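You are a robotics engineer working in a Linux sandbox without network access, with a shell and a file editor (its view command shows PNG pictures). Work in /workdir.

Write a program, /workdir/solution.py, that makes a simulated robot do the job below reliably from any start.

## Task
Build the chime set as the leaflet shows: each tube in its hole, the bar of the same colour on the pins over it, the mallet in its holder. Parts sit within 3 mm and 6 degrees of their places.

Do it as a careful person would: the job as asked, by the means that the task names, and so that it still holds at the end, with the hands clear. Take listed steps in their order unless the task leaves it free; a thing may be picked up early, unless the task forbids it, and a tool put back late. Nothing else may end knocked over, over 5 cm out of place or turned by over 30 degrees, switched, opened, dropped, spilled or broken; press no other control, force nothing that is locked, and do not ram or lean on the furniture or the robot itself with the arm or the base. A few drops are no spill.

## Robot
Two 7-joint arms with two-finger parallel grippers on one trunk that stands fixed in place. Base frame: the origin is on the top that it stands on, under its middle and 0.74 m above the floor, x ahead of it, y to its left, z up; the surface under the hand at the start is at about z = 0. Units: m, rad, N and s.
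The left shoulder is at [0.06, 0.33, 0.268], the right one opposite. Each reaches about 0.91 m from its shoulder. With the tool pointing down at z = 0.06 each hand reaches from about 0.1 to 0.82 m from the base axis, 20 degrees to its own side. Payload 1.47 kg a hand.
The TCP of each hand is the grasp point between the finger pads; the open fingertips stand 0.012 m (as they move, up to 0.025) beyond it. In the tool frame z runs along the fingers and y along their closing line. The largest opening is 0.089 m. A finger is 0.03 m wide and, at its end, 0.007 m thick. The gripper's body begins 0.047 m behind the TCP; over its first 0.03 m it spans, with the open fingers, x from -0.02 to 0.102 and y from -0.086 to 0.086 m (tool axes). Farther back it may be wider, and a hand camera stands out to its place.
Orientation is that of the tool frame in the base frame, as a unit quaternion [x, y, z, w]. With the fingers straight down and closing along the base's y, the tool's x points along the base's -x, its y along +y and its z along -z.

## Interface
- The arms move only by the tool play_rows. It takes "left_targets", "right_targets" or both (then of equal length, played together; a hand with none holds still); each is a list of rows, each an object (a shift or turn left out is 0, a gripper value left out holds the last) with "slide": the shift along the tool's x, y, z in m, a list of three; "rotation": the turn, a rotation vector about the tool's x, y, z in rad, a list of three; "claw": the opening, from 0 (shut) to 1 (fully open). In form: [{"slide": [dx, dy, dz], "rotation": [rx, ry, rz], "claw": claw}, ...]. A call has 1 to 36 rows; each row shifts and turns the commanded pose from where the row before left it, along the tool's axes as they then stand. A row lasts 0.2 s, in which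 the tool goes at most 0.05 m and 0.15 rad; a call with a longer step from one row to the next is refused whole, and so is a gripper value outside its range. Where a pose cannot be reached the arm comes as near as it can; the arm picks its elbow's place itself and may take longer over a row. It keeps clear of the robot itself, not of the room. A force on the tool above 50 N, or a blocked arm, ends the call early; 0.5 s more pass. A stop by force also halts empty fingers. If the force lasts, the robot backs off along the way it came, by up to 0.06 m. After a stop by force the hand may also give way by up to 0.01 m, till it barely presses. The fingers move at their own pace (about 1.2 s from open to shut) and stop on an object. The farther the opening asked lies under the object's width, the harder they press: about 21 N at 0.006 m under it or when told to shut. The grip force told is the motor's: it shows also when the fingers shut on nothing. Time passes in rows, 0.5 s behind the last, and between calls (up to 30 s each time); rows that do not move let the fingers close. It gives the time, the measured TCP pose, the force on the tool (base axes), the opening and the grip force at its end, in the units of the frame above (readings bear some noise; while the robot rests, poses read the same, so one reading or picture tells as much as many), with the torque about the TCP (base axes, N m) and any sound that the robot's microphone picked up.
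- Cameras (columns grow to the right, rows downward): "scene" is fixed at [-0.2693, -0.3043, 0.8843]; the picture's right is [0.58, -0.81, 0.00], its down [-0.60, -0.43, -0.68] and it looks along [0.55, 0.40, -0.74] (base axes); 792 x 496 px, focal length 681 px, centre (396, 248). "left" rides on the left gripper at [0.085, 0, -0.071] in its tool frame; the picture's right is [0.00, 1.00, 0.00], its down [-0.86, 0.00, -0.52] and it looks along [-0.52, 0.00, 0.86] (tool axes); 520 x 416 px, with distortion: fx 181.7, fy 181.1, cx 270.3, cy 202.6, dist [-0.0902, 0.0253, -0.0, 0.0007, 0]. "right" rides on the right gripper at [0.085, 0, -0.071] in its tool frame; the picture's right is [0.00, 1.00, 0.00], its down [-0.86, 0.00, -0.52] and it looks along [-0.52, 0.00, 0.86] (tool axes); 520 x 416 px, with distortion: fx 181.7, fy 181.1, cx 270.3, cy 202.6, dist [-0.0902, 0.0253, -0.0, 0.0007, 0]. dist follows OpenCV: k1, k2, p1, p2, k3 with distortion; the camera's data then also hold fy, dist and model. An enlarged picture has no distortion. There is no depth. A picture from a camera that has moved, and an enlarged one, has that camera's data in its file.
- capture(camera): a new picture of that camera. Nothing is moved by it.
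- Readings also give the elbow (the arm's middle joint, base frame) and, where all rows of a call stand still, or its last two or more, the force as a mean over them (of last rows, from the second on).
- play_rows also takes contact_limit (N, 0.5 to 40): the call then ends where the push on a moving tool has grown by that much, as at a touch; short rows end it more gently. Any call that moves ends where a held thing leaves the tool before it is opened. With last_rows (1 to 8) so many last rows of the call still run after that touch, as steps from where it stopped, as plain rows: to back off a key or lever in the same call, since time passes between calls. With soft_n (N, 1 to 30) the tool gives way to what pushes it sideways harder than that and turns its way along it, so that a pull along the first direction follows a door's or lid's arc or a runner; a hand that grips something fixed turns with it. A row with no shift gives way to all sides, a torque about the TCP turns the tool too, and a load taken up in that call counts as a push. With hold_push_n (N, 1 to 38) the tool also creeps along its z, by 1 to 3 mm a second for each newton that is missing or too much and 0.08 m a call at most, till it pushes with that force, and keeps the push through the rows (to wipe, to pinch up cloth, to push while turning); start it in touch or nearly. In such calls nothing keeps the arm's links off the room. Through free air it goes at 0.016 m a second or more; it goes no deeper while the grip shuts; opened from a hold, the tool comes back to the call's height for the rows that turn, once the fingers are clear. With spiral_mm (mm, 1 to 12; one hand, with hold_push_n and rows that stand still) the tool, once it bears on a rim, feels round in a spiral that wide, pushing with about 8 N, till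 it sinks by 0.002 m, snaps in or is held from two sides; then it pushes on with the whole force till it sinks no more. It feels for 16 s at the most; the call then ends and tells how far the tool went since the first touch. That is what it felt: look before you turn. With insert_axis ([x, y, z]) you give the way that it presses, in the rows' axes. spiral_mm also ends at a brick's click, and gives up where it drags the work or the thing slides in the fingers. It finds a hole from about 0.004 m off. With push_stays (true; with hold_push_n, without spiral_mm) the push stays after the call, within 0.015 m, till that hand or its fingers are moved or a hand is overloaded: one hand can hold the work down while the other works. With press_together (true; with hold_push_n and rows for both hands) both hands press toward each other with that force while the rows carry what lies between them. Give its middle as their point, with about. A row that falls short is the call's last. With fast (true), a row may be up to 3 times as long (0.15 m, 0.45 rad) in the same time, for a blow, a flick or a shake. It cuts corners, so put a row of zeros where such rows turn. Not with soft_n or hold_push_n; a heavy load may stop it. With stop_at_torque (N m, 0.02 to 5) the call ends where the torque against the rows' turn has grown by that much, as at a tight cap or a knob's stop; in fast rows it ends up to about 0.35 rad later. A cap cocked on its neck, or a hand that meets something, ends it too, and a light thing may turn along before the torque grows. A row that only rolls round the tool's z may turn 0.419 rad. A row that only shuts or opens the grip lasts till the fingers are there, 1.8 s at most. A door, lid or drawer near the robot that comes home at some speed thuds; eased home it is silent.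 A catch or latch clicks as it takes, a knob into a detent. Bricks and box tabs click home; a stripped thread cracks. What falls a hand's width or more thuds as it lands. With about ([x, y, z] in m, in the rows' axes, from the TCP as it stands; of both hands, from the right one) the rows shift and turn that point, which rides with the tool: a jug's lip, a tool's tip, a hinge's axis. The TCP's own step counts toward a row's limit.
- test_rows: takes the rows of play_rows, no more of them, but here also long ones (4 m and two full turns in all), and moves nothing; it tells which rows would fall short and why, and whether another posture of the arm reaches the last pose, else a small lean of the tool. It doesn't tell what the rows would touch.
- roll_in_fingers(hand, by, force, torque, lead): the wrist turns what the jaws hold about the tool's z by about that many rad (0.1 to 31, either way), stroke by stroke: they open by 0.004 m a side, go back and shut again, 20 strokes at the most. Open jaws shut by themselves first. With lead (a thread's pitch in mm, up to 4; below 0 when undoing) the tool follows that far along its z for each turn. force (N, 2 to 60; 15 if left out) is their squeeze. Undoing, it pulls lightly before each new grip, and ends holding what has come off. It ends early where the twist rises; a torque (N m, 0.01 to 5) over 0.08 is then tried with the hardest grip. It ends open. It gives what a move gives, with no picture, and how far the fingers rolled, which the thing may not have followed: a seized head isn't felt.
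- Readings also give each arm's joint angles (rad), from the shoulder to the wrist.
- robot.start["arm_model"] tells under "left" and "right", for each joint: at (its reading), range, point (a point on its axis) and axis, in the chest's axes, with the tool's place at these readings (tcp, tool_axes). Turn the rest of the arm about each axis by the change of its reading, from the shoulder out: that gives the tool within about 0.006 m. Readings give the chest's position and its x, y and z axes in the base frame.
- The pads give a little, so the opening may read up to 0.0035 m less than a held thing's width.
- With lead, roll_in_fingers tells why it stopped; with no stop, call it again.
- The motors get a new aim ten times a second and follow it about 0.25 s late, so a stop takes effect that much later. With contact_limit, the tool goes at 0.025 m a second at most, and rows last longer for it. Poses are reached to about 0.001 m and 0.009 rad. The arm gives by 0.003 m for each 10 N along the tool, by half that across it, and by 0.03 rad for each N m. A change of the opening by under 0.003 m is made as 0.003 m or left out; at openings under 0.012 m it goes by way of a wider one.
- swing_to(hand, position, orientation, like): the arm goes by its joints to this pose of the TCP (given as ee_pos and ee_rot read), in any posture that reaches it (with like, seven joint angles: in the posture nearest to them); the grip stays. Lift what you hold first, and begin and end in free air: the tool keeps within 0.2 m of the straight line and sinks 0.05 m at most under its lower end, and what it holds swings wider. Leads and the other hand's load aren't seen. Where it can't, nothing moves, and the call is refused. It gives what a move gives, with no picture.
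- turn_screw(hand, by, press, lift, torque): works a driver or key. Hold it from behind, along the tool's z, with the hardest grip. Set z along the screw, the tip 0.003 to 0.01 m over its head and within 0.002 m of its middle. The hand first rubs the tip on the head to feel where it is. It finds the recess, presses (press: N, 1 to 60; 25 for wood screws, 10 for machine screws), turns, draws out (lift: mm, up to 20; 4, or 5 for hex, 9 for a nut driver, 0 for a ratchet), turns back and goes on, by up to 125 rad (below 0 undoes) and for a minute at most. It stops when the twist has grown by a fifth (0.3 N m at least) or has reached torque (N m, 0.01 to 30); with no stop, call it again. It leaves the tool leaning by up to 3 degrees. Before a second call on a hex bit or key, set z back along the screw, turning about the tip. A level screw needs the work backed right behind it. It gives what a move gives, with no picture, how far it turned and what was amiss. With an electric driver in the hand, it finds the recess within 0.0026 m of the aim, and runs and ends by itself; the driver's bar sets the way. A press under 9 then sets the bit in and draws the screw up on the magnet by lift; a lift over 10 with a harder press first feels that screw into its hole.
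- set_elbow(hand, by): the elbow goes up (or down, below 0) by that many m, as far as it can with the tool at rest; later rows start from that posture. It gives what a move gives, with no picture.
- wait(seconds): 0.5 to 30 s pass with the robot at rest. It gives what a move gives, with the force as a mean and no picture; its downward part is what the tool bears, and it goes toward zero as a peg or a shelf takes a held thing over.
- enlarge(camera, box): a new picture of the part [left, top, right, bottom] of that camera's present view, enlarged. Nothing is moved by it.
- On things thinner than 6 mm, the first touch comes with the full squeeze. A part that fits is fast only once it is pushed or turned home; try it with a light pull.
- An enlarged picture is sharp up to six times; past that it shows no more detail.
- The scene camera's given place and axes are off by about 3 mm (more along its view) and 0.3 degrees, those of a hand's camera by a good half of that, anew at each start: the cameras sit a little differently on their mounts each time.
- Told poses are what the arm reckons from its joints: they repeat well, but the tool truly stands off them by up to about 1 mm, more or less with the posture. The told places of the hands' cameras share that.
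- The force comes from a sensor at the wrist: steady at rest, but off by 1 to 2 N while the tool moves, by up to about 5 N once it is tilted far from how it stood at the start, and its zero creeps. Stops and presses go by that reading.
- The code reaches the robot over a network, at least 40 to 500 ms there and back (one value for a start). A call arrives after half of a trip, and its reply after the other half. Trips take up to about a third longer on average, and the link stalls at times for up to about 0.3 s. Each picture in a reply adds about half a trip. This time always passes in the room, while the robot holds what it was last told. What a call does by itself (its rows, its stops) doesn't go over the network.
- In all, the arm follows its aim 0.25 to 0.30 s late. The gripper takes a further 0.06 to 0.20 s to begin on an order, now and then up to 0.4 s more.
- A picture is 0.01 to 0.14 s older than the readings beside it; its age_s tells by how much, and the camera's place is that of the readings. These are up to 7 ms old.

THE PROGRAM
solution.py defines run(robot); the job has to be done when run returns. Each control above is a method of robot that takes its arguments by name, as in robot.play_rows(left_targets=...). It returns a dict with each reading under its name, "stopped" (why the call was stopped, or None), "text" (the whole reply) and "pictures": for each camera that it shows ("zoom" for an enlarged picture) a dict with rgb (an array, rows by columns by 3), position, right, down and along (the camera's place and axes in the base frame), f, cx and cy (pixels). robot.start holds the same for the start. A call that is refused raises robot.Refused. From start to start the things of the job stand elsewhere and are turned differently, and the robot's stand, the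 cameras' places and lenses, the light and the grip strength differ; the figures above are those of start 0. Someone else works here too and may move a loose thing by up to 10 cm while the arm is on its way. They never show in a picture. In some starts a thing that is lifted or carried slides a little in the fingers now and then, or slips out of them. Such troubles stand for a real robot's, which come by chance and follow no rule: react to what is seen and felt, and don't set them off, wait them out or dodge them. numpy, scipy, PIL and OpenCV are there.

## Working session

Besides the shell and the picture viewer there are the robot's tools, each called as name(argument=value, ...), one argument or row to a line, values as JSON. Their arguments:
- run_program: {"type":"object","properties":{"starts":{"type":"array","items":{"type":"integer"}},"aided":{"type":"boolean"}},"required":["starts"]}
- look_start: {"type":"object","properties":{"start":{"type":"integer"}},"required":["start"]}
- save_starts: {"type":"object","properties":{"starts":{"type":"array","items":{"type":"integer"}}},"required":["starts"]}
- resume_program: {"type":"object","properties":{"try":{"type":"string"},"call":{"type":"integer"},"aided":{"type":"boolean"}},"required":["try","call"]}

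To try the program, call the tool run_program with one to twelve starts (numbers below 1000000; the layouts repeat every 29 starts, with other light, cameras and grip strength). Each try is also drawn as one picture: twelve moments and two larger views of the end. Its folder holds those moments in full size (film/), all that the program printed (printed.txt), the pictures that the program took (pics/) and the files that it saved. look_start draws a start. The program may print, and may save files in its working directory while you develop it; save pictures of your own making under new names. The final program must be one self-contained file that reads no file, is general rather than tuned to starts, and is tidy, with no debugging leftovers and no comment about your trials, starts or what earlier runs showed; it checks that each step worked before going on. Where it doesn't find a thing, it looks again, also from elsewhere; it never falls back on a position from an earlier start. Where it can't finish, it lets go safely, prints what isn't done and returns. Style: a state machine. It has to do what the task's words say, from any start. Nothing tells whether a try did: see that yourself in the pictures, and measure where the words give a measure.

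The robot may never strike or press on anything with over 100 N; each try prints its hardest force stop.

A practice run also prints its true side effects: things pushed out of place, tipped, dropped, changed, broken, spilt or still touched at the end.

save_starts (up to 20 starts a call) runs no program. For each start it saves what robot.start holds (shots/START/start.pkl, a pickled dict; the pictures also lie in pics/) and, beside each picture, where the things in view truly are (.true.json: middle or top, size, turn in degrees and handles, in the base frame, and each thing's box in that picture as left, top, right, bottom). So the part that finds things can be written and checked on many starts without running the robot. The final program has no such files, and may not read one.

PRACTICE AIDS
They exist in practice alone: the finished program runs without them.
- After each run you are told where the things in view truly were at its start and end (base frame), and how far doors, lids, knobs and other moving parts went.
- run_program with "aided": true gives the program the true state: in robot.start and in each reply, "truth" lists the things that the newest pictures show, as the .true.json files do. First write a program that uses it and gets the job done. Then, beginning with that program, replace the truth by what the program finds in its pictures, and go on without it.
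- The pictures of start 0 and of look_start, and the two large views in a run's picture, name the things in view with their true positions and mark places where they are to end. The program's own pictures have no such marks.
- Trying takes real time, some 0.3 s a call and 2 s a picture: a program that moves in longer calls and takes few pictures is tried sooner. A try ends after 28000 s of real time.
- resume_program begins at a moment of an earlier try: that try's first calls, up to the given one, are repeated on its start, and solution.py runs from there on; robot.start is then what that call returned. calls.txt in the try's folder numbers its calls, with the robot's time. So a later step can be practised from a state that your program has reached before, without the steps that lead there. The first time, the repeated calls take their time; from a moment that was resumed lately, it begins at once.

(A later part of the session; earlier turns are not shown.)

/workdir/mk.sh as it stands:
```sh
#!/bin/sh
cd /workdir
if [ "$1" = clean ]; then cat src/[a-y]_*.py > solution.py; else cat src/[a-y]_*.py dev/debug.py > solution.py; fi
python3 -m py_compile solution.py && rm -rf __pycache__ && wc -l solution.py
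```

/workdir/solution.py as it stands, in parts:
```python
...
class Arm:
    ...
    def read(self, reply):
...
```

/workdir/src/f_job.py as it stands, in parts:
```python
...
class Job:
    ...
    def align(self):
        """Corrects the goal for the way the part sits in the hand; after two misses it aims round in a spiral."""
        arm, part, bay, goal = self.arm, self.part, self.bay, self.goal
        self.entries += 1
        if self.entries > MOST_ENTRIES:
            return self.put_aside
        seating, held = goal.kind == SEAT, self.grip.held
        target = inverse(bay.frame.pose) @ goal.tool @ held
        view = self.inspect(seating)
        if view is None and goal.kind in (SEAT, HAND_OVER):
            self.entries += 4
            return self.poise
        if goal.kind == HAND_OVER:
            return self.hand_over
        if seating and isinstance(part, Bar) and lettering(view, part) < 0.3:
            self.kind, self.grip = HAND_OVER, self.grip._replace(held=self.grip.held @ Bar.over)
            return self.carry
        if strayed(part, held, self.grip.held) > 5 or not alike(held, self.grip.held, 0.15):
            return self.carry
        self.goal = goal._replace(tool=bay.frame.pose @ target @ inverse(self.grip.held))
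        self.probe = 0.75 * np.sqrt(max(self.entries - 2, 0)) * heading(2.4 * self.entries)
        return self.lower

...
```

```bash
cd /workdir; sed -i 's/        arm, part, bay, goal = self.arm, self.part, self.bay, self.goal\n        self.entries += 1/X/' src/f_job.py; python3 - <<'E'
p='/workdir/src/f_job.py'
s=open(p).read()
old="        arm, part, bay, goal = self.arm, self.part, self.bay, self.goal\n        self.entries += 1\n"
assert s.count(old)==1
s=s.replace(old,"        part, bay, goal = self.part, self.bay, self.goal\n        self.entries += 1\n")
open(p,'w').write(s)
E
./mk.sh clean; python3 -m pyflakes solution.py 2>&1 | head; grep -n "open(\|pickle\|truth\|debug\|print(" solution.py; md5sum solution.py; cp solution.py /workdir/dev/final_candidate_1.py
```

```text
1847 solution.py
python3.13: No module named pyflakes
1632:        print("The frame was not found; nothing was built.")
1843:        print("Not in place: " + ", ".join(undone) + "." if undone else "The chime set is built.")
ec5b9b80f42f596b9cbeeaf38623e12c  solution.py
```

run_program(
  starts=[250,251,252,253,254,255,256,257,258,259,260,261],
)

```text
start 250: the program ran to its end; ended at 463 s after 290 calls; force stops 0; side effects: none; picture: runs/040_start250/film.png
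truly, at the start (base frame, m): resonator tube middle [0.235, -0.08, 0.05], turned -90.0 degrees; chime bar middle [0.285, 0.457, 0.025], turned -90.0 degrees; resonator tube middle [0.335, -0.02, 0.045], turned -90.0 degrees; chime bar middle [0.285, 0.369, 0.025], turned -90.0 degrees; resonator tube middle [0.187, -0.158, 0.041], turned 38.0 degrees; chime bar middle [0.285, 0.545, 0.025], turned -90.0 degrees; resonator tube middle [0.223, -0.029, 0.036], turned -108.0 degrees; chime bar middle [0.285, 0.413, 0.025], turned -90.0 degrees; resonator tube middle [0.287, -0.058, 0.033], turned 121.0 degrees; chime bar middle [0.285, 0.501, 0.025], turned -90.0 degrees; chime mallet middle [0.34, -0.17, 0.101], turned -90.0 degrees; sliding door middle [0.54, 0.169, 0.301], slid to 0.97 (shut 0.0, open 0.97); chime set leaflet middle [0.46, 0.168, 0.149], turned -90.0 degrees; chime frame middle [0.285, 0.177, 0.064], turned -90.0 degrees; chime work board middle [0.285, 0.18, 0.026], turned -90.0 degrees
truly, at the end (base frame, m): resonator tube middle [0.286, 0.278, 0.061], turned -100.0 degrees; chime bar middle [0.285, 0.278, 0.107], turned -90.0 degrees; resonator tube middle [0.285, 0.233, 0.065], turned -136.0 degrees; chime bar middle [0.284, 0.232, 0.107], turned -90.0 degrees; resonator tube middle [0.285, 0.189, 0.069], turned -39.0 degrees; chime bar middle [0.285, 0.188, 0.107], turned -90.0 degrees; resonator tube middle [0.285, 0.142, 0.074], turned -170.0 degrees; chime bar middle [0.286, 0.143, 0.107], turned -90.0 degrees; resonator tube middle [0.285, 0.099, 0.077], turned 69.0 degrees; chime bar middle [0.286, 0.098, 0.107], turned -90.0 degrees; chime mallet middle [0.336, 0.039, 0.146], turned -120.0 degrees; chime frame middle [0.285,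 0.177, 0.064], turned -90.0 degrees; sliding door middle [0.54, 0.169, 0.301], slid to 0.97 (shut 0.0, open 0.97); chime set leaflet middle [0.46, 0.168, 0.149], turned -90.0 degrees; chime work board middle [0.285, 0.18, 0.026], turned -90.0 degrees
truly, parts that move: sliding door slides from 0 (shut) to 970 (open) mm: 970 at the start, 970 to 970 on the way, 970 at the end
The chime set is built.

start 251: the program ran to its end; ended at 547 s after 311 calls; force stops 0; side effects: none; picture: runs/040_start251/film.png
truly, at the start (base frame, m): resonator tube middle [0.148, -0.107, 0.038], turned -56.0 degrees; chime bar middle [0.285, 0.407, 0.025], turned -90.0 degrees; resonator tube middle [0.354, -0.089, 0.045], turned -124.0 degrees; chime bar middle [0.285, 0.319, 0.025], turned -90.0 degrees; resonator tube middle [0.224, -0.303, 0.014], turned -5.0 degrees; chime bar middle [0.285, 0.495, 0.025], turned -90.0 degrees; resonator tube middle [0.224, -0.075, 0.036], turned 176.0 degrees; chime bar middle [0.285, 0.363, 0.025], turned -90.0 degrees; resonator tube middle [0.292, -0.079, 0.033], turned 0.0 degrees; chime bar middle [0.285, 0.451, 0.025], turned -90.0 degrees; chime mallet middle [0.34, -0.22, 0.101], turned -90.0 degrees; sliding door middle [0.54, 0.119, 0.301], slid to 0.97 (shut 0.0, open 0.97); chime set leaflet middle [0.456, 0.13, 0.149], turned -90.0 degrees; chime frame middle [0.285, 0.127, 0.064], turned -90.0 degrees; chime work board middle [0.285, 0.13, 0.026], turned -90.0 degrees
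truly, at the end (base frame, m): resonator tube middle [0.285, 0.228, 0.061], turned -102.0 degrees; chime bar middle [0.285, 0.227, 0.107], turned -90.0 degrees; resonator tube middle [0.286, 0.182, 0.065], turned 176.0 degrees; chime bar middle [0.285, 0.182, 0.107], turned -90.0 degrees; resonator tube middle [0.284, 0.138, 0.069], turned 122.0 degrees; chime bar middle [0.285, 0.137, 0.107], turned -90.0 degrees; resonator tube middle [0.286, 0.093, 0.074], turned 129.0 degrees; chime bar middle [0.285, 0.092, 0.107], turned -90.0 degrees; resonator tube middle [0.285, 0.048, 0.077], turned -44.0 degrees; chime bar middle [0.285, 0.047, 0.107], turned -90.0 degrees; chime mallet middle [0.336, -0.012, 0.146], turned -105.0 degrees; chime frame middle [0.285, 0.127, 0.064], turned -90.0 degrees; sliding door middle [0.54, 0.119, 0.301], slid to 0.97 (shut 0.0, open 0.97); chime set leaflet middle [0.456, 0.13, 0.149], turned -90.0 degrees
truly, parts that move: sliding door slides from 0 (shut) to 970 (open) mm: 970 at the start, 970 to 970 on the way, 970 at the end
The chime set is built.

start 252: the program ran to its end; ended at 530 s after 378 calls; force stops 0; side effects: none; picture: runs/040_start252/film.png
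truly, at the start (base frame, m): resonator tube middle [0.137, -0.13, 0.038], turned -33.0 degrees; chime bar middle [0.285, 0.407, 0.025], turned -90.0 degrees; resonator tube middle [0.31, -0.059, 0.045], turned -167.0 degrees; chime bar middle [0.285, 0.319, 0.025], turned -90.0 degrees; resonator tube middle [0.261, -0.177, 0.041], turned -161.0 degrees; chime bar middle [0.285, 0.495, 0.025], turned -90.0 degrees; resonator tube middle [0.158, 0.078, 0.014], turned 66.0 degrees; chime bar middle [0.285, 0.363, 0.025], turned -90.0 degrees; resonator tube middle [0.403, -0.146, 0.021], turned -69.0 degrees; chime bar middle [0.285, 0.451, 0.025], turned -90.0 degrees; chime mallet middle [0.34, -0.22, 0.101], turned -90.0 degrees; sliding door middle [0.54, 0.119, 0.301], slid to 0.97 (shut 0.0, open 0.97); chime set leaflet middle [0.456, 0.13, 0.149], turned -90.0 degrees; chime frame middle [0.285, 0.127, 0.064], turned -90.0 degrees; chime work board middle [0.285, 0.13, 0.026], turned -90.0 degrees
truly, at the end (base frame, m): resonator tube middle [0.284, 0.227, 0.061], turned -84.0 degrees; chime bar middle [0.286, 0.228, 0.107], turned -90.0 degrees; chime bar middle [0.284, 0.183, 0.107], turned -90.0 degrees; chime bar middle [0.285, 0.138, 0.107], turned -90.0 degrees; chime bar middle [0.285, 0.093, 0.107], turned -90.0 degrees; resonator tube middle [0.285, 0.047, 0.077], turned 21.0 degrees; chime bar middle [0.285, 0.048, 0.107], turned -90.0 degrees; chime mallet middle [0.335, -0.01, 0.146], turned -106.0 degrees; chime frame middle [0.285, 0.127, 0.064], turned -90.0 degrees; sliding door middle [0.54, 0.119, 0.301], slid to 0.97 (shut 0.0, open 0.97); chime set leaflet middle [0.456, 0.13, 0.149], turned -90.0 degrees
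truly, parts that move: sliding door slides from 0 (shut) to 970 (open) mm: 970 at the start, 970 to 970 on the way, 970 at the end
The chime set is built.

start 253: the program ran to its end; ended at 536 s after 380 calls; force stops 0; side effects: none; picture: runs/040_start253/film.png
truly, at the start (base frame, m): resonator tube middle [0.149, -0.108, 0.038], turned 108.0 degrees; chime bar middle [0.285, 0.407, 0.025], turned -90.0 degrees; resonator tube middle [0.37, -0.055, 0.045], turned 12.0 degrees; chime bar middle [0.285, 0.319, 0.025], turned -90.0 degrees; resonator tube middle [0.155, -0.22, 0.014], turned 89.0 degrees; chime bar middle [0.285, 0.495, 0.025], turned -90.0 degrees; resonator tube middle [0.282, -0.124, 0.036], turned -88.0 degrees; chime bar middle [0.285, 0.363, 0.025], turned -90.0 degrees; resonator tube middle [0.402, -0.164, 0.021], turned -157.0 degrees; chime bar middle [0.285, 0.451, 0.025], turned -90.0 degrees; chime mallet middle [0.34, -0.22, 0.101], turned -90.0 degrees; sliding door middle [0.54, 0.119, 0.301], slid to 0.97 (shut 0.0, open 0.97); chime set leaflet middle [0.456, 0.13, 0.149], turned -90.0 degrees; chime frame middle [0.285, 0.127, 0.064], turned -90.0 degrees; chime work board middle [0.285, 0.13, 0.026], turned -90.0 degrees
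truly, at the end (base frame, m): resonator tube middle [0.286, 0.228, 0.061], turned 63.0 degrees; chime bar middle [0.285, 0.228, 0.107], turned -90.0 degrees; resonator tube middle [0.285, 0.183, 0.065], turned 57.0 degrees; chime bar middle [0.285, 0.182, 0.107], turned -90.0 degrees; resonator tube middle [0.286, 0.138, 0.069], turned -56.0 degrees; chime bar middle [0.285, 0.138, 0.107], turned -90.0 degrees; resonator tube middle [0.285, 0.093, 0.074], turned -133.0 degrees; chime bar middle [0.286, 0.092, 0.107], turned -90.0 degrees; resonator tube middle [0.285, 0.048, 0.077], turned 177.0 degrees; chime bar middle [0.285, 0.047, 0.107], turned -90.0 degrees; chime mallet middle [0.335, -0.01, 0.146], turned 165.0 degrees; chime frame middle [0.285, 0.127, 0.064], turned -90.0 degrees; sliding door middle [0.54, 0.119, 0.301], slid to 0.97 (shut 0.0, open 0.97); chime set leaflet middle [0.456, 0.13, 0.149], turned -90.0 degrees
truly, parts that move: sliding door slides from 0 (shut) to 970 (open) mm: 970 at the start, 970 to 970 on the way, 970 at the end
The chime set is built.

start 254: the program ran to its end; ended at 668 s after 417 calls; force stops 0; side effects: none; picture: runs/040_start254/film.png
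truly, at the start (base frame, m): resonator tube middle [0.229, -0.108, 0.05], turned 8.0 degrees; chime bar middle [0.285, 0.407, 0.025], turned -90.0 degrees; resonator tube middle [0.335, -0.07, 0.045], turned -90.0 degrees; chime bar middle [0.285, 0.319, 0.025], turned -90.0 degrees; resonator tube middle [0.25, -0.263, 0.041], turned -4.0 degrees; chime bar middle [0.285, 0.495, 0.025], turned -90.0 degrees; resonator tube middle [0.299, -0.134, 0.036], turned 87.0 degrees; chime bar middle [0.285, 0.363, 0.025], turned -90.0 degrees; resonator tube middle [0.409, -0.116, 0.014], turned 138.0 degrees; chime bar middle [0.285, 0.451, 0.025], turned -90.0 degrees; chime mallet middle [0.34, -0.22, 0.101], turned -90.0 degrees; sliding door middle [0.54, 0.119, 0.301], slid to 0.97 (shut 0.0, open 0.97); chime set leaflet middle [0.456, 0.13, 0.149], turned -90.0 degrees; chime frame middle [0.285, 0.127, 0.064], turned -90.0 degrees; chime work board middle [0.285, 0.13, 0.026], turned -90.0 degrees
truly, at the end (base frame, m): resonator tube middle [0.286, 0.228, 0.061], turned -49.0 degrees; chime bar middle [0.285, 0.228, 0.107], turned -90.0 degrees; resonator tube middle [0.286, 0.182, 0.065], turned -136.0 degrees; chime bar middle [0.285, 0.182, 0.107], turned -90.0 degrees; resonator tube middle [0.284, 0.137, 0.069], turned 8.0 degrees; chime bar middle [0.286, 0.137, 0.107], turned -90.0 degrees; resonator tube middle [0.286, 0.094, 0.074], turned 72.0 degrees; chime bar middle [0.285, 0.092, 0.107], turned -90.0 degrees; resonator tube middle [0.286, 0.048, 0.077], turned -122.0 degrees; chime bar middle [0.285, 0.048, 0.107], turned -90.0 degrees; chime mallet middle [0.336, -0.012, 0.146], turned -105.0 degrees; chime frame middle [0.285, 0.127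, 0.064], turned -90.0 degrees; sliding door middle [0.54, 0.119, 0.301], slid to 0.97 (shut 0.0, open 0.97); chime set leaflet middle [0.456, 0.13, 0.149], turned -90.0 degrees
truly, parts that move: sliding door slides from 0 (shut) to 970 (open) mm: 970 at the start, 970 to 970 on the way, 970 at the end
The chime set is built.

start 255: the program ran to its end; ended at 445 s after 362 calls; force stops 0; side effects: none; picture: runs/040_start255/film.png
truly, at the start (base frame, m): resonator tube middle [0.135, -0.118, 0.038], turned 77.0 degrees; chime bar middle [0.285, 0.407, 0.025], turned -90.0 degrees; resonator tube middle [0.335, -0.07, 0.045], turned -90.0 degrees; chime bar middle [0.285, 0.319, 0.025], turned -90.0 degrees; resonator tube middle [0.256, -0.181, 0.041], turned -166.0 degrees; chime bar middle [0.285, 0.495, 0.025], turned -90.0 degrees; resonator tube middle [0.282, -0.112, 0.036], turned 87.0 degrees; chime bar middle [0.285, 0.363, 0.025], turned -90.0 degrees; resonator tube middle [0.147, -0.023, 0.014], turned 58.0 degrees; chime bar middle [0.285, 0.451, 0.025], turned -90.0 degrees; chime mallet middle [0.34, -0.22, 0.101], turned -90.0 degrees; sliding door middle [0.54, 0.119, 0.301], slid to 0.97 (shut 0.0, open 0.97); chime set leaflet middle [0.456, 0.13, 0.149], turned -90.0 degrees; chime frame middle [0.285, 0.127, 0.064], turned -90.0 degrees; chime work board middle [0.285, 0.13, 0.026], turned -90.0 degrees
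truly, at the end (base frame, m): resonator tube middle [0.285, 0.227, 0.061], turned 14.0 degrees; chime bar middle [0.285, 0.228, 0.107], turned -90.0 degrees; resonator tube middle [0.285, 0.183, 0.065], turned -144.0 degrees; chime bar middle [0.284, 0.182, 0.107], turned -90.0 degrees; resonator tube middle [0.285, 0.137, 0.069], turned 128.0 degrees; chime bar middle [0.285, 0.138, 0.107], turned -90.0 degrees; resonator tube middle [0.284, 0.093, 0.074], turned 44.0 degrees; chime bar middle [0.285, 0.093, 0.107], turned -90.0 degrees; resonator tube middle [0.286, 0.048, 0.077], turned 177.0 degrees; chime bar middle [0.285, 0.047, 0.107], turned -90.0 degrees; chime mallet middle [0.334, -0.012, 0.146], turned -164.0 degrees; chime frame middle [0.285, 0.127, 0.064], turned -90.0 degrees; sliding door middle [0.54, 0.119, 0.301], slid to 0.97 (shut 0.0, open 0.97); chime set leaflet middle [0.456, 0.13, 0.149], turned -90.0 degrees
truly, parts that move: sliding door slides from 0 (shut) to 970 (open) mm: 970 at the start, 970 to 970 on the way, 970 at the end
The chime set is built.

start 256: the program ran to its end; ended at 628 s after 391 calls; force stops 0; side effects: none; picture: runs/040_start256/film.png
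truly, at the start (base frame, m): resonator tube middle [0.185, -0.18, 0.05], turned -90.0 degrees; chime bar middle [0.235, 0.357, 0.025], turned -90.0 degrees; resonator tube middle [0.254, -0.112, 0.045], turned -16.0 degrees; chime bar middle [0.235, 0.269, 0.025], turned -90.0 degrees; resonator tube middle [0.206, -0.289, 0.041], turned -166.0 degrees; chime bar middle [0.235, 0.445, 0.025], turned -90.0 degrees; resonator tube middle [0.37, -0.273, 0.014], turned -104.0 degrees; chime bar middle [0.235, 0.313, 0.025], turned -90.0 degrees; resonator tube middle [0.137, -0.14, 0.033], turned 170.0 degrees; chime bar middle [0.235, 0.401, 0.025], turned -90.0 degrees; chime mallet middle [0.29, -0.27, 0.101], turned -90.0 degrees; sliding door middle [0.49, 0.069, 0.301], slid to 0.97 (shut 0.0, open 0.97); chime set leaflet middle [0.406, 0.08, 0.149], turned -90.0 degrees; chime frame middle [0.235, 0.077, 0.064], turned -90.0 degrees; chime work board middle [0.235, 0.08, 0.026], turned -90.0 degrees
truly, at the end (base frame, m): resonator tube middle [0.236, 0.178, 0.061], turned -153.0 degrees; chime bar middle [0.235, 0.178, 0.107], turned -90.0 degrees; resonator tube middle [0.236, 0.134, 0.065], turned -62.0 degrees; chime bar middle [0.235, 0.132, 0.107], turned -90.0 degrees; resonator tube middle [0.235, 0.088, 0.069], turned -156.0 degrees; chime bar middle [0.235, 0.088, 0.107], turned -90.0 degrees; resonator tube middle [0.236, 0.043, 0.074], turned -59.0 degrees; chime bar middle [0.235, 0.043, 0.107], turned -90.0 degrees; resonator tube middle [0.236, -0.003, 0.077], turned 96.0 degrees; chime bar middle [0.235, -0.002, 0.107], turned -90.0 degrees; chime mallet middle [0.285, -0.06, 0.146], turned -105.0 degrees
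truly, parts that move: sliding door slides from 0 (shut) to 970 (open) mm: 970 at the start, 970 to 970 on the way, 970 at the end
The chime set is built.

start 257: the program ran to its end; ended at 761 s after 572 calls; force stops 0; side effects: none; picture: runs/040_start257/film.png
truly, at the start (base frame, m): resonator tube middle [0.235, -0.13, 0.05], turned -90.0 degrees; chime bar middle [0.285, 0.407, 0.025], turned -90.0 degrees; resonator tube middle [0.335, -0.07, 0.045], turned -90.0 degrees; chime bar middle [0.285, 0.319, 0.025], turned -90.0 degrees; resonator tube middle [0.156, -0.251, 0.014], turned -92.0 degrees; chime bar middle [0.285, 0.495, 0.025], turned -90.0 degrees; resonator tube middle [0.16, 0.221, 0.014], turned -136.0 degrees; chime bar middle [0.285, 0.363, 0.025], turned -90.0 degrees; resonator tube middle [0.373, -0.166, 0.033], turned -14.0 degrees; chime bar middle [0.285, 0.451, 0.025], turned -90.0 degrees; chime mallet middle [0.34, -0.22, 0.101], turned -90.0 degrees; sliding door middle [0.54, 0.119, 0.301], slid to 0.97 (shut 0.0, open 0.97); chime set leaflet middle [0.456, 0.13, 0.149], turned -90.0 degrees; chime frame middle [0.285, 0.127, 0.064], turned -90.0 degrees; chime work board middle [0.285, 0.13, 0.026], turned -90.0 degrees
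truly, at the end (base frame, m): resonator tube middle [0.286, 0.228, 0.061], turned -153.0 degrees; chime bar middle [0.285, 0.228, 0.107], turned -90.0 degrees; resonator tube middle [0.285, 0.182, 0.065], turned -138.0 degrees; chime bar middle [0.285, 0.183, 0.107], turned -90.0 degrees; resonator tube middle [0.286, 0.138, 0.069], turned 23.0 degrees; chime bar middle [0.285, 0.138, 0.107], turned -90.0 degrees; resonator tube middle [0.284, 0.093, 0.074], turned 90.0 degrees; chime bar middle [0.285, 0.092, 0.107], turned -90.0 degrees; resonator tube middle [0.286, 0.048, 0.077], turned -31.0 degrees; chime bar middle [0.285, 0.048, 0.107], turned -90.0 degrees; chime mallet middle [0.337, -0.01, 0.146], turned 4.0 degrees; chime frame middle [0.285, 0.127, 0.064], turned -90.0 degrees; sliding door middle [0.54, 0.119, 0.301], slid to 0.97 (shut 0.0, open 0.97); chime set leaflet middle [0.456, 0.13, 0.149], turned -90.0 degrees
truly, parts that move: sliding door slides from 0 (shut) to 970 (open) mm: 970 at the start, 970 to 970 on the way, 970 at the end
The chime set is built.

start 258: the program ran to its end; ended at 418 s after 317 calls; force stops 0; side effects: none; picture: runs/040_start258/film.png
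truly, at the start (base frame, m): resonator tube middle [0.103, -0.133, 0.038], turned -138.0 degrees; chime bar middle [0.235, 0.407, 0.025], turned -90.0 degrees; resonator tube middle [0.269, -0.068, 0.045], turned -82.0 degrees; chime bar middle [0.235, 0.319, 0.025], turned -90.0 degrees; resonator tube middle [0.207, -0.303, 0.029], turned -41.0 degrees; chime bar middle [0.235, 0.495, 0.025], turned -90.0 degrees; resonator tube middle [0.12, -0.027, 0.024], turned -54.0 degrees; chime bar middle [0.235, 0.363, 0.025], turned -90.0 degrees; resonator tube middle [0.224, -0.119, 0.033], turned -95.0 degrees; chime bar middle [0.235, 0.451, 0.025], turned -90.0 degrees; chime mallet middle [0.29, -0.22, 0.101], turned -90.0 degrees; sliding door middle [0.49, 0.119, 0.301], slid to 0.97 (shut 0.0, open 0.97); chime set leaflet middle [0.406, 0.13, 0.149], turned -90.0 degrees; chime frame middle [0.235, 0.127, 0.064], turned -90.0 degrees; chime work board middle [0.235, 0.13, 0.026], turned -90.0 degrees
truly, at the end (base frame, m): resonator tube middle [0.234, 0.228, 0.061], turned 162.0 degrees; chime bar middle [0.235, 0.228, 0.107], turned -90.0 degrees; resonator tube middle [0.235, 0.183, 0.065], turned -145.0 degrees; chime bar middle [0.235, 0.183, 0.107], turned -90.0 degrees; resonator tube middle [0.235, 0.139, 0.069], turned -77.0 degrees; chime bar middle [0.235, 0.138, 0.107], turned -90.0 degrees; resonator tube middle [0.234, 0.092, 0.074], turned -84.0 degrees; chime bar middle [0.235, 0.092, 0.107], turned -90.0 degrees; resonator tube middle [0.236, 0.047, 0.077], turned -142.0 degrees; chime bar middle [0.235, 0.047, 0.107], turned -90.0 degrees; chime mallet middle [0.284, -0.011, 0.146], turned -175.0 degrees; sliding door middle [0.49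, 0.119, 0.301], slid to 0.97 (shut 0.0, open 0.97); chime set leaflet middle [0.406, 0.13, 0.149], turned -90.0 degrees; chime frame middle [0.235, 0.127, 0.064], turned -90.0 degrees
truly, parts that move: sliding door slides from 0 (shut) to 970 (open) mm: 970 at the start, 970 to 970 on the way, 970 at the end
The chime set is built.

start 259: the program ran to its end; ended at 594 s after 379 calls; force stops 0; side effects: none; picture: runs/040_start259/film.png
truly, at the start (base frame, m): resonator tube middle [0.142, -0.109, 0.038], turned 24.0 degrees; chime bar middle [0.285, 0.407, 0.025], turned -90.0 degrees; resonator tube middle [0.34, -0.058, 0.045], turned -24.0 degrees; chime bar middle [0.285, 0.319, 0.025], turned -90.0 degrees; resonator tube middle [0.159, -0.246, 0.029], turned -93.0 degrees; chime bar middle [0.285, 0.495, 0.025], turned -90.0 degrees; resonator tube middle [0.42, -0.114, 0.014], turned 97.0 degrees; chime bar middle [0.285, 0.363, 0.025], turned -90.0 degrees; resonator tube middle [0.375, -0.173, 0.033], turned -90.0 degrees; chime bar middle [0.285, 0.451, 0.025], turned -90.0 degrees; chime mallet middle [0.34, -0.22, 0.101], turned -90.0 degrees; sliding door middle [0.54, 0.119, 0.301], slid to 0.97 (shut 0.0, open 0.97); chime set leaflet middle [0.456, 0.13, 0.149], turned -90.0 degrees; chime frame middle [0.285, 0.127, 0.064], turned -90.0 degrees; chime work board middle [0.285, 0.13, 0.026], turned -90.0 degrees
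truly, at the end (base frame, m): resonator tube middle [0.286, 0.228, 0.061], turned -52.0 degrees; chime bar middle [0.285, 0.228, 0.107], turned -90.0 degrees; resonator tube middle [0.285, 0.182, 0.065], turned -84.0 degrees; chime bar middle [0.284, 0.183, 0.107], turned -90.0 degrees; resonator tube middle [0.285, 0.138, 0.069], turned -158.0 degrees; chime bar middle [0.285, 0.137, 0.107], turned -90.0 degrees; resonator tube middle [0.285, 0.092, 0.074], turned 104.0 degrees; chime bar middle [0.285, 0.093, 0.107], turned -90.0 degrees; resonator tube middle [0.285, 0.048, 0.077], turned -107.0 degrees; chime bar middle [0.285, 0.047, 0.107], turned -90.0 degrees; chime mallet middle [0.335, -0.011, 0.146], turned -105.0 degrees; chime frame middle [0.285, 0.127, 0.064], turned -90.0 degrees; sliding door middle [0.54, 0.119, 0.301], slid to 0.97 (shut 0.0, open 0.97); chime set leaflet middle [0.457, 0.13, 0.149], turned -90.0 degrees
truly, parts that move: sliding door slides from 0 (shut) to 970 (open) mm: 970 at the start, 970 to 970 on the way, 970 at the end
The chime set is built.

start 260: the program ran to its end; ended at 622 s after 460 calls; force stops 0; side effects: none; picture: runs/040_start260/film.png
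truly, at the start (base frame, m): resonator tube middle [0.204, -0.058, 0.05], turned -73.0 degrees; chime bar middle [0.285, 0.457, 0.025], turned -90.0 degrees; resonator tube middle [0.36, -0.021, 0.045], turned 89.0 degrees; chime bar middle [0.285, 0.369, 0.025], turned -90.0 degrees; resonator tube middle [0.188, -0.151, 0.041], turned 28.0 degrees; chime bar middle [0.285, 0.545, 0.025], turned -90.0 degrees; resonator tube middle [0.433, -0.202, 0.014], turned -100.0 degrees; chime bar middle [0.285, 0.413, 0.025], turned -90.0 degrees; resonator tube middle [0.371, -0.117, 0.033], turned -59.0 degrees; chime bar middle [0.285, 0.501, 0.025], turned -90.0 degrees; chime mallet middle [0.34, -0.17, 0.101], turned -90.0 degrees; sliding door middle [0.54, 0.169, 0.301], slid to 0.97 (shut 0.0, open 0.97); chime set leaflet middle [0.456, 0.18, 0.149], turned -90.0 degrees; chime frame middle [0.285, 0.177, 0.064], turned -90.0 degrees; chime work board middle [0.285, 0.18, 0.026], turned -90.0 degrees
truly, at the end (base frame, m): resonator tube middle [0.285, 0.278, 0.061], turned -136.0 degrees; chime bar middle [0.285, 0.278, 0.107], turned -90.0 degrees; resonator tube middle [0.285, 0.232, 0.065], turned 38.0 degrees; chime bar middle [0.284, 0.232, 0.107], turned -90.0 degrees; resonator tube middle [0.284, 0.189, 0.069], turned 10.0 degrees; chime bar middle [0.286, 0.188, 0.107], turned -90.0 degrees; resonator tube middle [0.285, 0.144, 0.074], turned -72.0 degrees; chime bar middle [0.285, 0.143, 0.107], turned -90.0 degrees; resonator tube middle [0.285, 0.097, 0.077], turned -71.0 degrees; chime bar middle [0.286, 0.098, 0.107], turned -90.0 degrees; chime mallet middle [0.336, 0.039, 0.146], turned 145.0 degrees; chime frame middle [0.285, 0.177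, 0.064], turned -90.0 degrees; sliding door middle [0.54, 0.169, 0.301], slid to 0.97 (shut 0.0, open 0.97); chime set leaflet middle [0.456, 0.18, 0.149], turned -90.0 degrees; chime work board middle [0.285, 0.18, 0.026], turned -90.0 degrees
truly, parts that move: sliding door slides from 0 (shut) to 970 (open) mm: 970 at the start, 970 to 970 on the way, 970 at the end
The chime set is built.

start 261: the program ran to its end; ended at 495 s after 340 calls; force stops 0; side effects: none; picture: runs/040_start261/film.png
truly, at the start (base frame, m): resonator tube middle [0.208, -0.071, 0.05], turned 141.0 degrees; chime bar middle [0.285, 0.457, 0.025], turned -90.0 degrees; resonator tube middle [0.352, -0.027, 0.045], turned -29.0 degrees; chime bar middle [0.285, 0.369, 0.025], turned -90.0 degrees; resonator tube middle [0.279, -0.126, 0.041], turned -46.0 degrees; chime bar middle [0.285, 0.545, 0.025], turned -90.0 degrees; resonator tube middle [0.168, -0.013, 0.024], turned -28.0 degrees; chime bar middle [0.285, 0.413, 0.025], turned -90.0 degrees; resonator tube middle [0.419, -0.12, 0.014], turned 78.0 degrees; chime bar middle [0.285, 0.501, 0.025], turned -90.0 degrees; chime mallet middle [0.34, -0.17, 0.101], turned -90.0 degrees; sliding door middle [0.54, 0.169, 0.301], slid to 0.97 (shut 0.0, open 0.97); chime set leaflet middle [0.456, 0.18, 0.149], turned -90.0 degrees; chime frame middle [0.285, 0.177, 0.064], turned -90.0 degrees; chime work board middle [0.285, 0.18, 0.026], turned -90.0 degrees
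truly, at the end (base frame, m): resonator tube middle [0.285, 0.278, 0.061], turned 57.0 degrees; chime bar middle [0.285, 0.277, 0.107], turned -90.0 degrees; resonator tube middle [0.286, 0.233, 0.065], turned -89.0 degrees; chime bar middle [0.284, 0.233, 0.107], turned -90.0 degrees; resonator tube middle [0.286, 0.188, 0.069], turned -57.0 degrees; chime bar middle [0.286, 0.187, 0.107], turned -90.0 degrees; resonator tube middle [0.285, 0.144, 0.074], turned -109.0 degrees; chime bar middle [0.286, 0.143, 0.107], turned -90.0 degrees; resonator tube middle [0.286, 0.097, 0.077], turned 105.0 degrees; chime bar middle [0.285, 0.099, 0.107], turned -90.0 degrees; chime mallet middle [0.335, 0.039, 0.146], turned -121.0 degrees; chime frame middle [0.285, 0.177, 0.064], turned -90.0 degrees; sliding door middle [0.54, 0.169, 0.301], slid to 0.97 (shut 0.0, open 0.97); chime set leaflet middle [0.456, 0.18, 0.149], turned -90.0 degrees; chime work board middle [0.285, 0.18, 0.026], turned -90.0 degrees
truly, parts that move: sliding door slides from 0 (shut) to 970 (open) mm: 970 at the start, 970 to 970 on the way, 970 at the end
The chime set is built.
```

View /workdir/runs/040_start252/film.png

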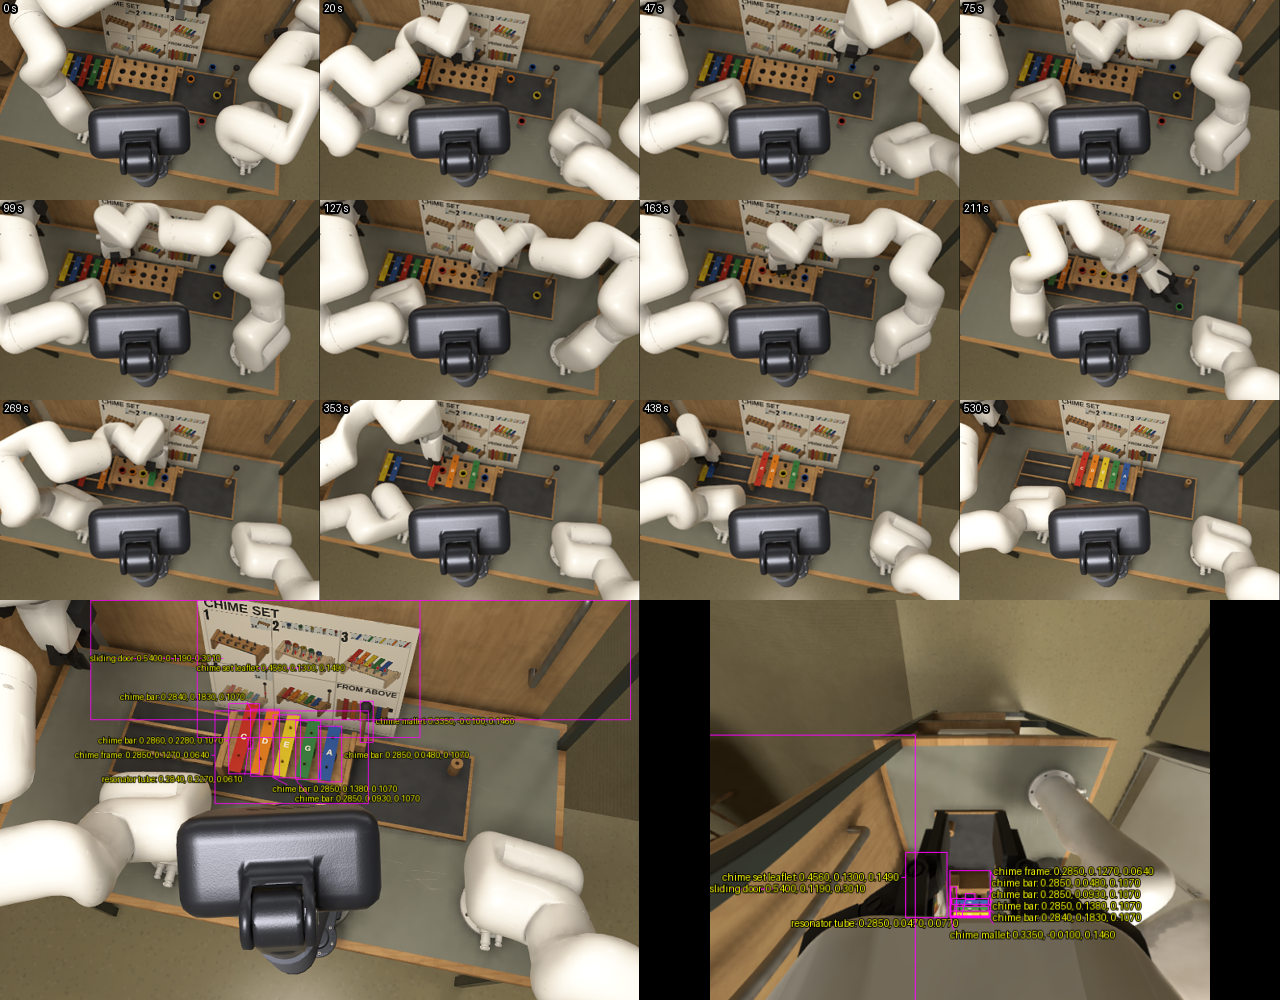

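```bash
cd /workdir; ls runs/040_start252 runs/040_start252/film; ls runs/040_start252/pics | tail -12; head -30 runs/040_start252/calls.txt | cut -c1-220; tail -12 runs/040_start252/calls.txt | cut -c1-220
```

```text
runs/040_start252:
calls.txt
film
film.png
pics
printed.txt
solution.py

runs/040_start252/film:
00_0s.png
01_20s.png
02_47s.png
03_75s.png
04_99s.png
05_127s.png
06_163s.png
07_211s.png
08_269s.png
09_353s.png
10_438s.png
11_530s.png
415_zoom.json
415_zoom.png
416_zoom.json
416_zoom.png
417_zoom.json
417_zoom.png
418_zoom.json
418_zoom.png
419_zoom.json
419_zoom.png
420_zoom.json
420_zoom.png
1 1.4 s play_rows
2 2.6 s play_rows
3 3.5 s play_rows
4 3.6 s capture
5 3.8 s enlarge
6 3.9 s capture
7 6.2 s test_rows
8 10.1 s play_rows
9 10.2 s test_rows
10 14.8 s play_rows
11 14.9 s enlarge
12 15.1 s test_rows
13 17.8 s play_rows
14 17.9 s enlarge
15 18.1 s test_rows
16 20.4 s play_rows
17 20.5 s enlarge
18 20.7 s test_rows
19 23.9 s play_rows
20 24.0 s enlarge
21 24.2 s enlarge
22 24.5 s enlarge
23 24.7 s enlarge
24 25.0 s enlarge
25 25.3 s enlarge
26 25.5 s test_rows
27 28.9 s play_rows
28 29.1 s test_rows
29 36.8 s play_rows
30 36.9 s enlarge
367 522.8 s play_rows
368 522.9 s enlarge
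369 523.1 s test_rows
370 524.8 s play_rows
371 524.9 s enlarge
372 525.1 s enlarge
373 525.3 s enlarge
374 525.5 s enlarge
375 525.7 s enlarge
376 525.9 s enlarge
377 526.2 s test_rows
378 530.2 s play_rows
```

```bash
cd /workdir; python3 - <<'E'
import glob, cv2, numpy as np
fs=sorted(glob.glob('runs/040_start252/pics/*.png'))
print(len(fs)); print([f.split('/')[-1] for f in fs[-14:]])
ims=[cv2.resize(cv2.imread(f),(400,320)) for f in fs[-12:]]
cv2.imwrite('/tmp/m252.png',np.vstack([np.hstack(ims[i:i+4]) for i in range(0,12,4)]))
a=cv2.imread('runs/040_start252/film/08_269s.png'); b=cv2.imread('runs/040_start252/film/09_353s.png')
print(a.shape)
h,w=a.shape[:2]
c=lambda x: cv2.resize(x[int(h*.15):int(h*.6),int(w*.15):int(w*.65)],None,fx=2,fy=2,interpolation=cv2.INTER_CUBIC)
cv2.imwrite('/tmp/f252.png',np.hstack([c(a),c(b)]))
E
for s in 250 251 252 253 254 255 256 257 258 259 260 261; do echo $s $(awk '{print $4}' runs/040_start$s/calls.txt | sort | uniq -c | tr '\n' ' '); done; awk 'NF>4' runs/040_start257/calls.txt | head -20 | cut -c1-200
```

```text
83
['361_zoom.png', '365_zoom.png', '374_zoom.png', '379_zoom.png', '386_zoom.png', '391_zoom.png', '400_zoom.png', '412_zoom.png', '415_zoom.png', '416_zoom.png', '417_zoom.png', '418_zoom.png', '419_zoom.png', '420_zoom.png']
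(400, 640, 3)
250 2 capture 64 enlarge 187 play_rows 37 test_rows
251 2 capture 67 enlarge 201 play_rows 3 set_elbow 38 test_rows
252 5 capture 75 enlarge 235 play_rows 2 set_elbow 61 test_rows
253 2 capture 76 enlarge 248 play_rows 3 set_elbow 51 test_rows
254 2 capture 93 enlarge 243 play_rows 2 set_elbow 77 test_rows
255 2 capture 73 enlarge 236 play_rows 3 set_elbow 48 test_rows
256 2 capture 73 enlarge 235 play_rows 8 set_elbow 73 test_rows
257 3 capture 98 enlarge 340 play_rows 4 set_elbow 127 test_rows
258 2 capture 68 enlarge 205 play_rows 2 set_elbow 40 test_rows
259 4 capture 77 enlarge 232 play_rows 3 set_elbow 63 test_rows
260 4 capture 95 enlarge 265 play_rows 1 set_elbow 7 swing_to 88 test_rows
261 2 capture 70 enlarge 220 play_rows 3 set_elbow 45 test_rows
```

View /tmp/m252.png

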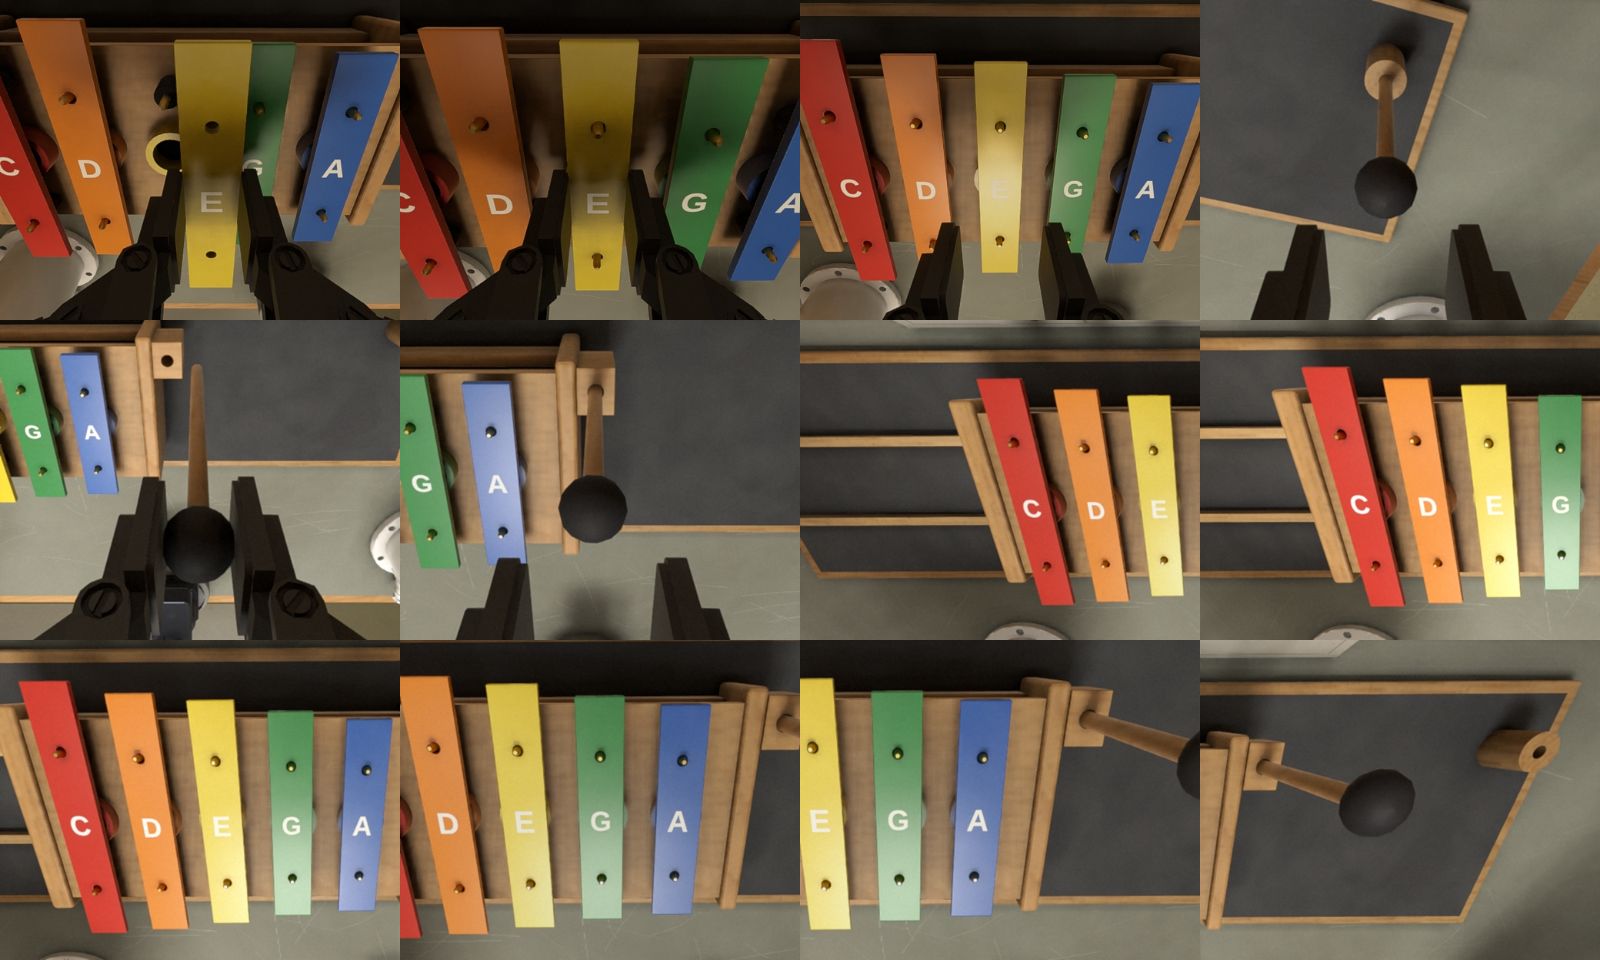

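View /tmp/f252.png

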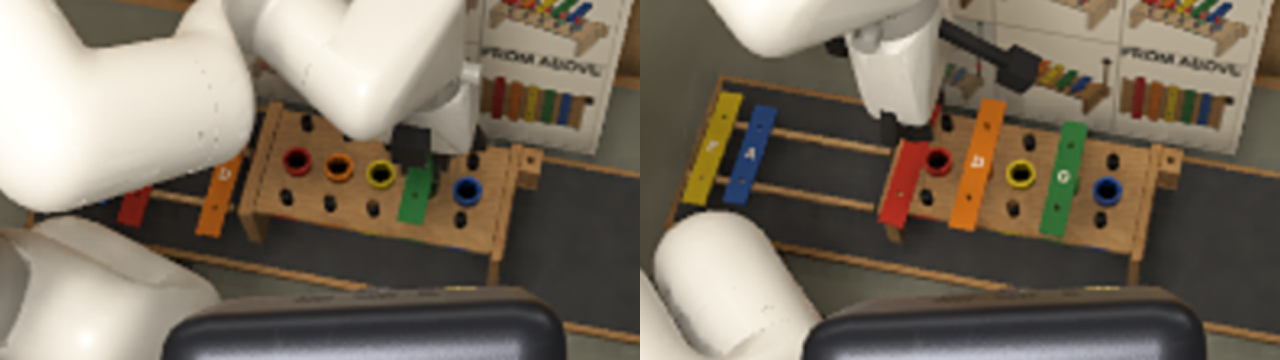

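```bash
cd /workdir; python3 - <<'E'
import glob, cv2, numpy as np, os
for s in (257,260,254,259,256,253,255,252,261,258,251,250):
    fs=sorted(glob.glob(f'runs/040_start{s}/pics/*.png'),key=lambda f:int(os.path.basename(f).split('_')[0]))
    ims=[]
    for f in fs:
        im=cv2.resize(cv2.imread(f),(160,128),interpolation=cv2.INTER_AREA)
        cv2.putText(im,os.path.basename(f).split('_')[0],(2,12),0,0.45,(0,255,255),1)
        ims.append(im)
    while len(ims)%12: ims.append(np.zeros_like(ims[0]))
    cv2.imwrite(f'/tmp/all{s}.png',np.vstack([np.hstack(ims[i:i+12]) for i in range(0,len(ims),12)]))
    print(s,len(fs))
E
grep -n -B3 -A3 swing_to runs/040_start260/calls.txt | head -80; grep -n "swing_to" -B12 -A14 src/d_arm.py | head -120
```

```text
257 104
260 102
254 98
259 84
256 78
253 81
255 78
252 83
261 75
258 73
251 72
250 69
206-206 306.7 s play_rows
207-207 306.8 s test_rows
208-208 308.4 s play_rows
209:209 310.4 s swing_to
210:210 311.7 s swing_to
211:211 313.0 s swing_to
212:212 314.2 s swing_to
213:213 315.7 s swing_to
214:214 317.0 s swing_to
215:215 318.3 s swing_to
216-216 318.4 s test_rows
217-217 324.4 s play_rows
218-218 324.4 s enlarge
136-    def raise_elbow(self):
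137-        """Undoes the sideways drift of the elbow; far from the shoulder that would wind the arm up."""
138-        if abs(self.joints[2]) > 0.6 and np.linalg.norm(self.outward(self.tool)) < 400:
139-            with contextlib.suppress(self.robot.Refused):
140-                self.read(self.robot.set_elbow(hand=self.side, by=0.3))
141-
142-    def swing(self, postures):
143-        """Goes by the joints through these postures; False if the robot refuses one."""
144-        for joints in postures:
145-            tool = self.kinematics(joints)[0]
146-            place, quaternion = (tool[:3, 3] / 1000).tolist(), Rotation.from_matrix(tool[:3, :3]).as_quat().tolist()
147-            try:
148:                reply = self.robot.swing_to(hand=self.side, position=place, orientation=quaternion,
149-                                            like=joints.tolist())
150-            except self.robot.Refused:
151-                return False
152-            if self.read(reply) or np.abs(self.joints - joints).max() > 0.3:
153-                return False
154-        return True
155-
156-    def allows(self, waypoints):
157-        """Asks the robot whether the arm gets through these poses."""
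158-        rows = rows_along(between([self.aim] + waypoints, 500, 1.5))
159-        try:
160-            return not rows or "every row is in reach" in self.robot.test_rows(**{self.side + "_targets": rows})["text"]
161-        except self.robot.Refused:
162-            return False
```

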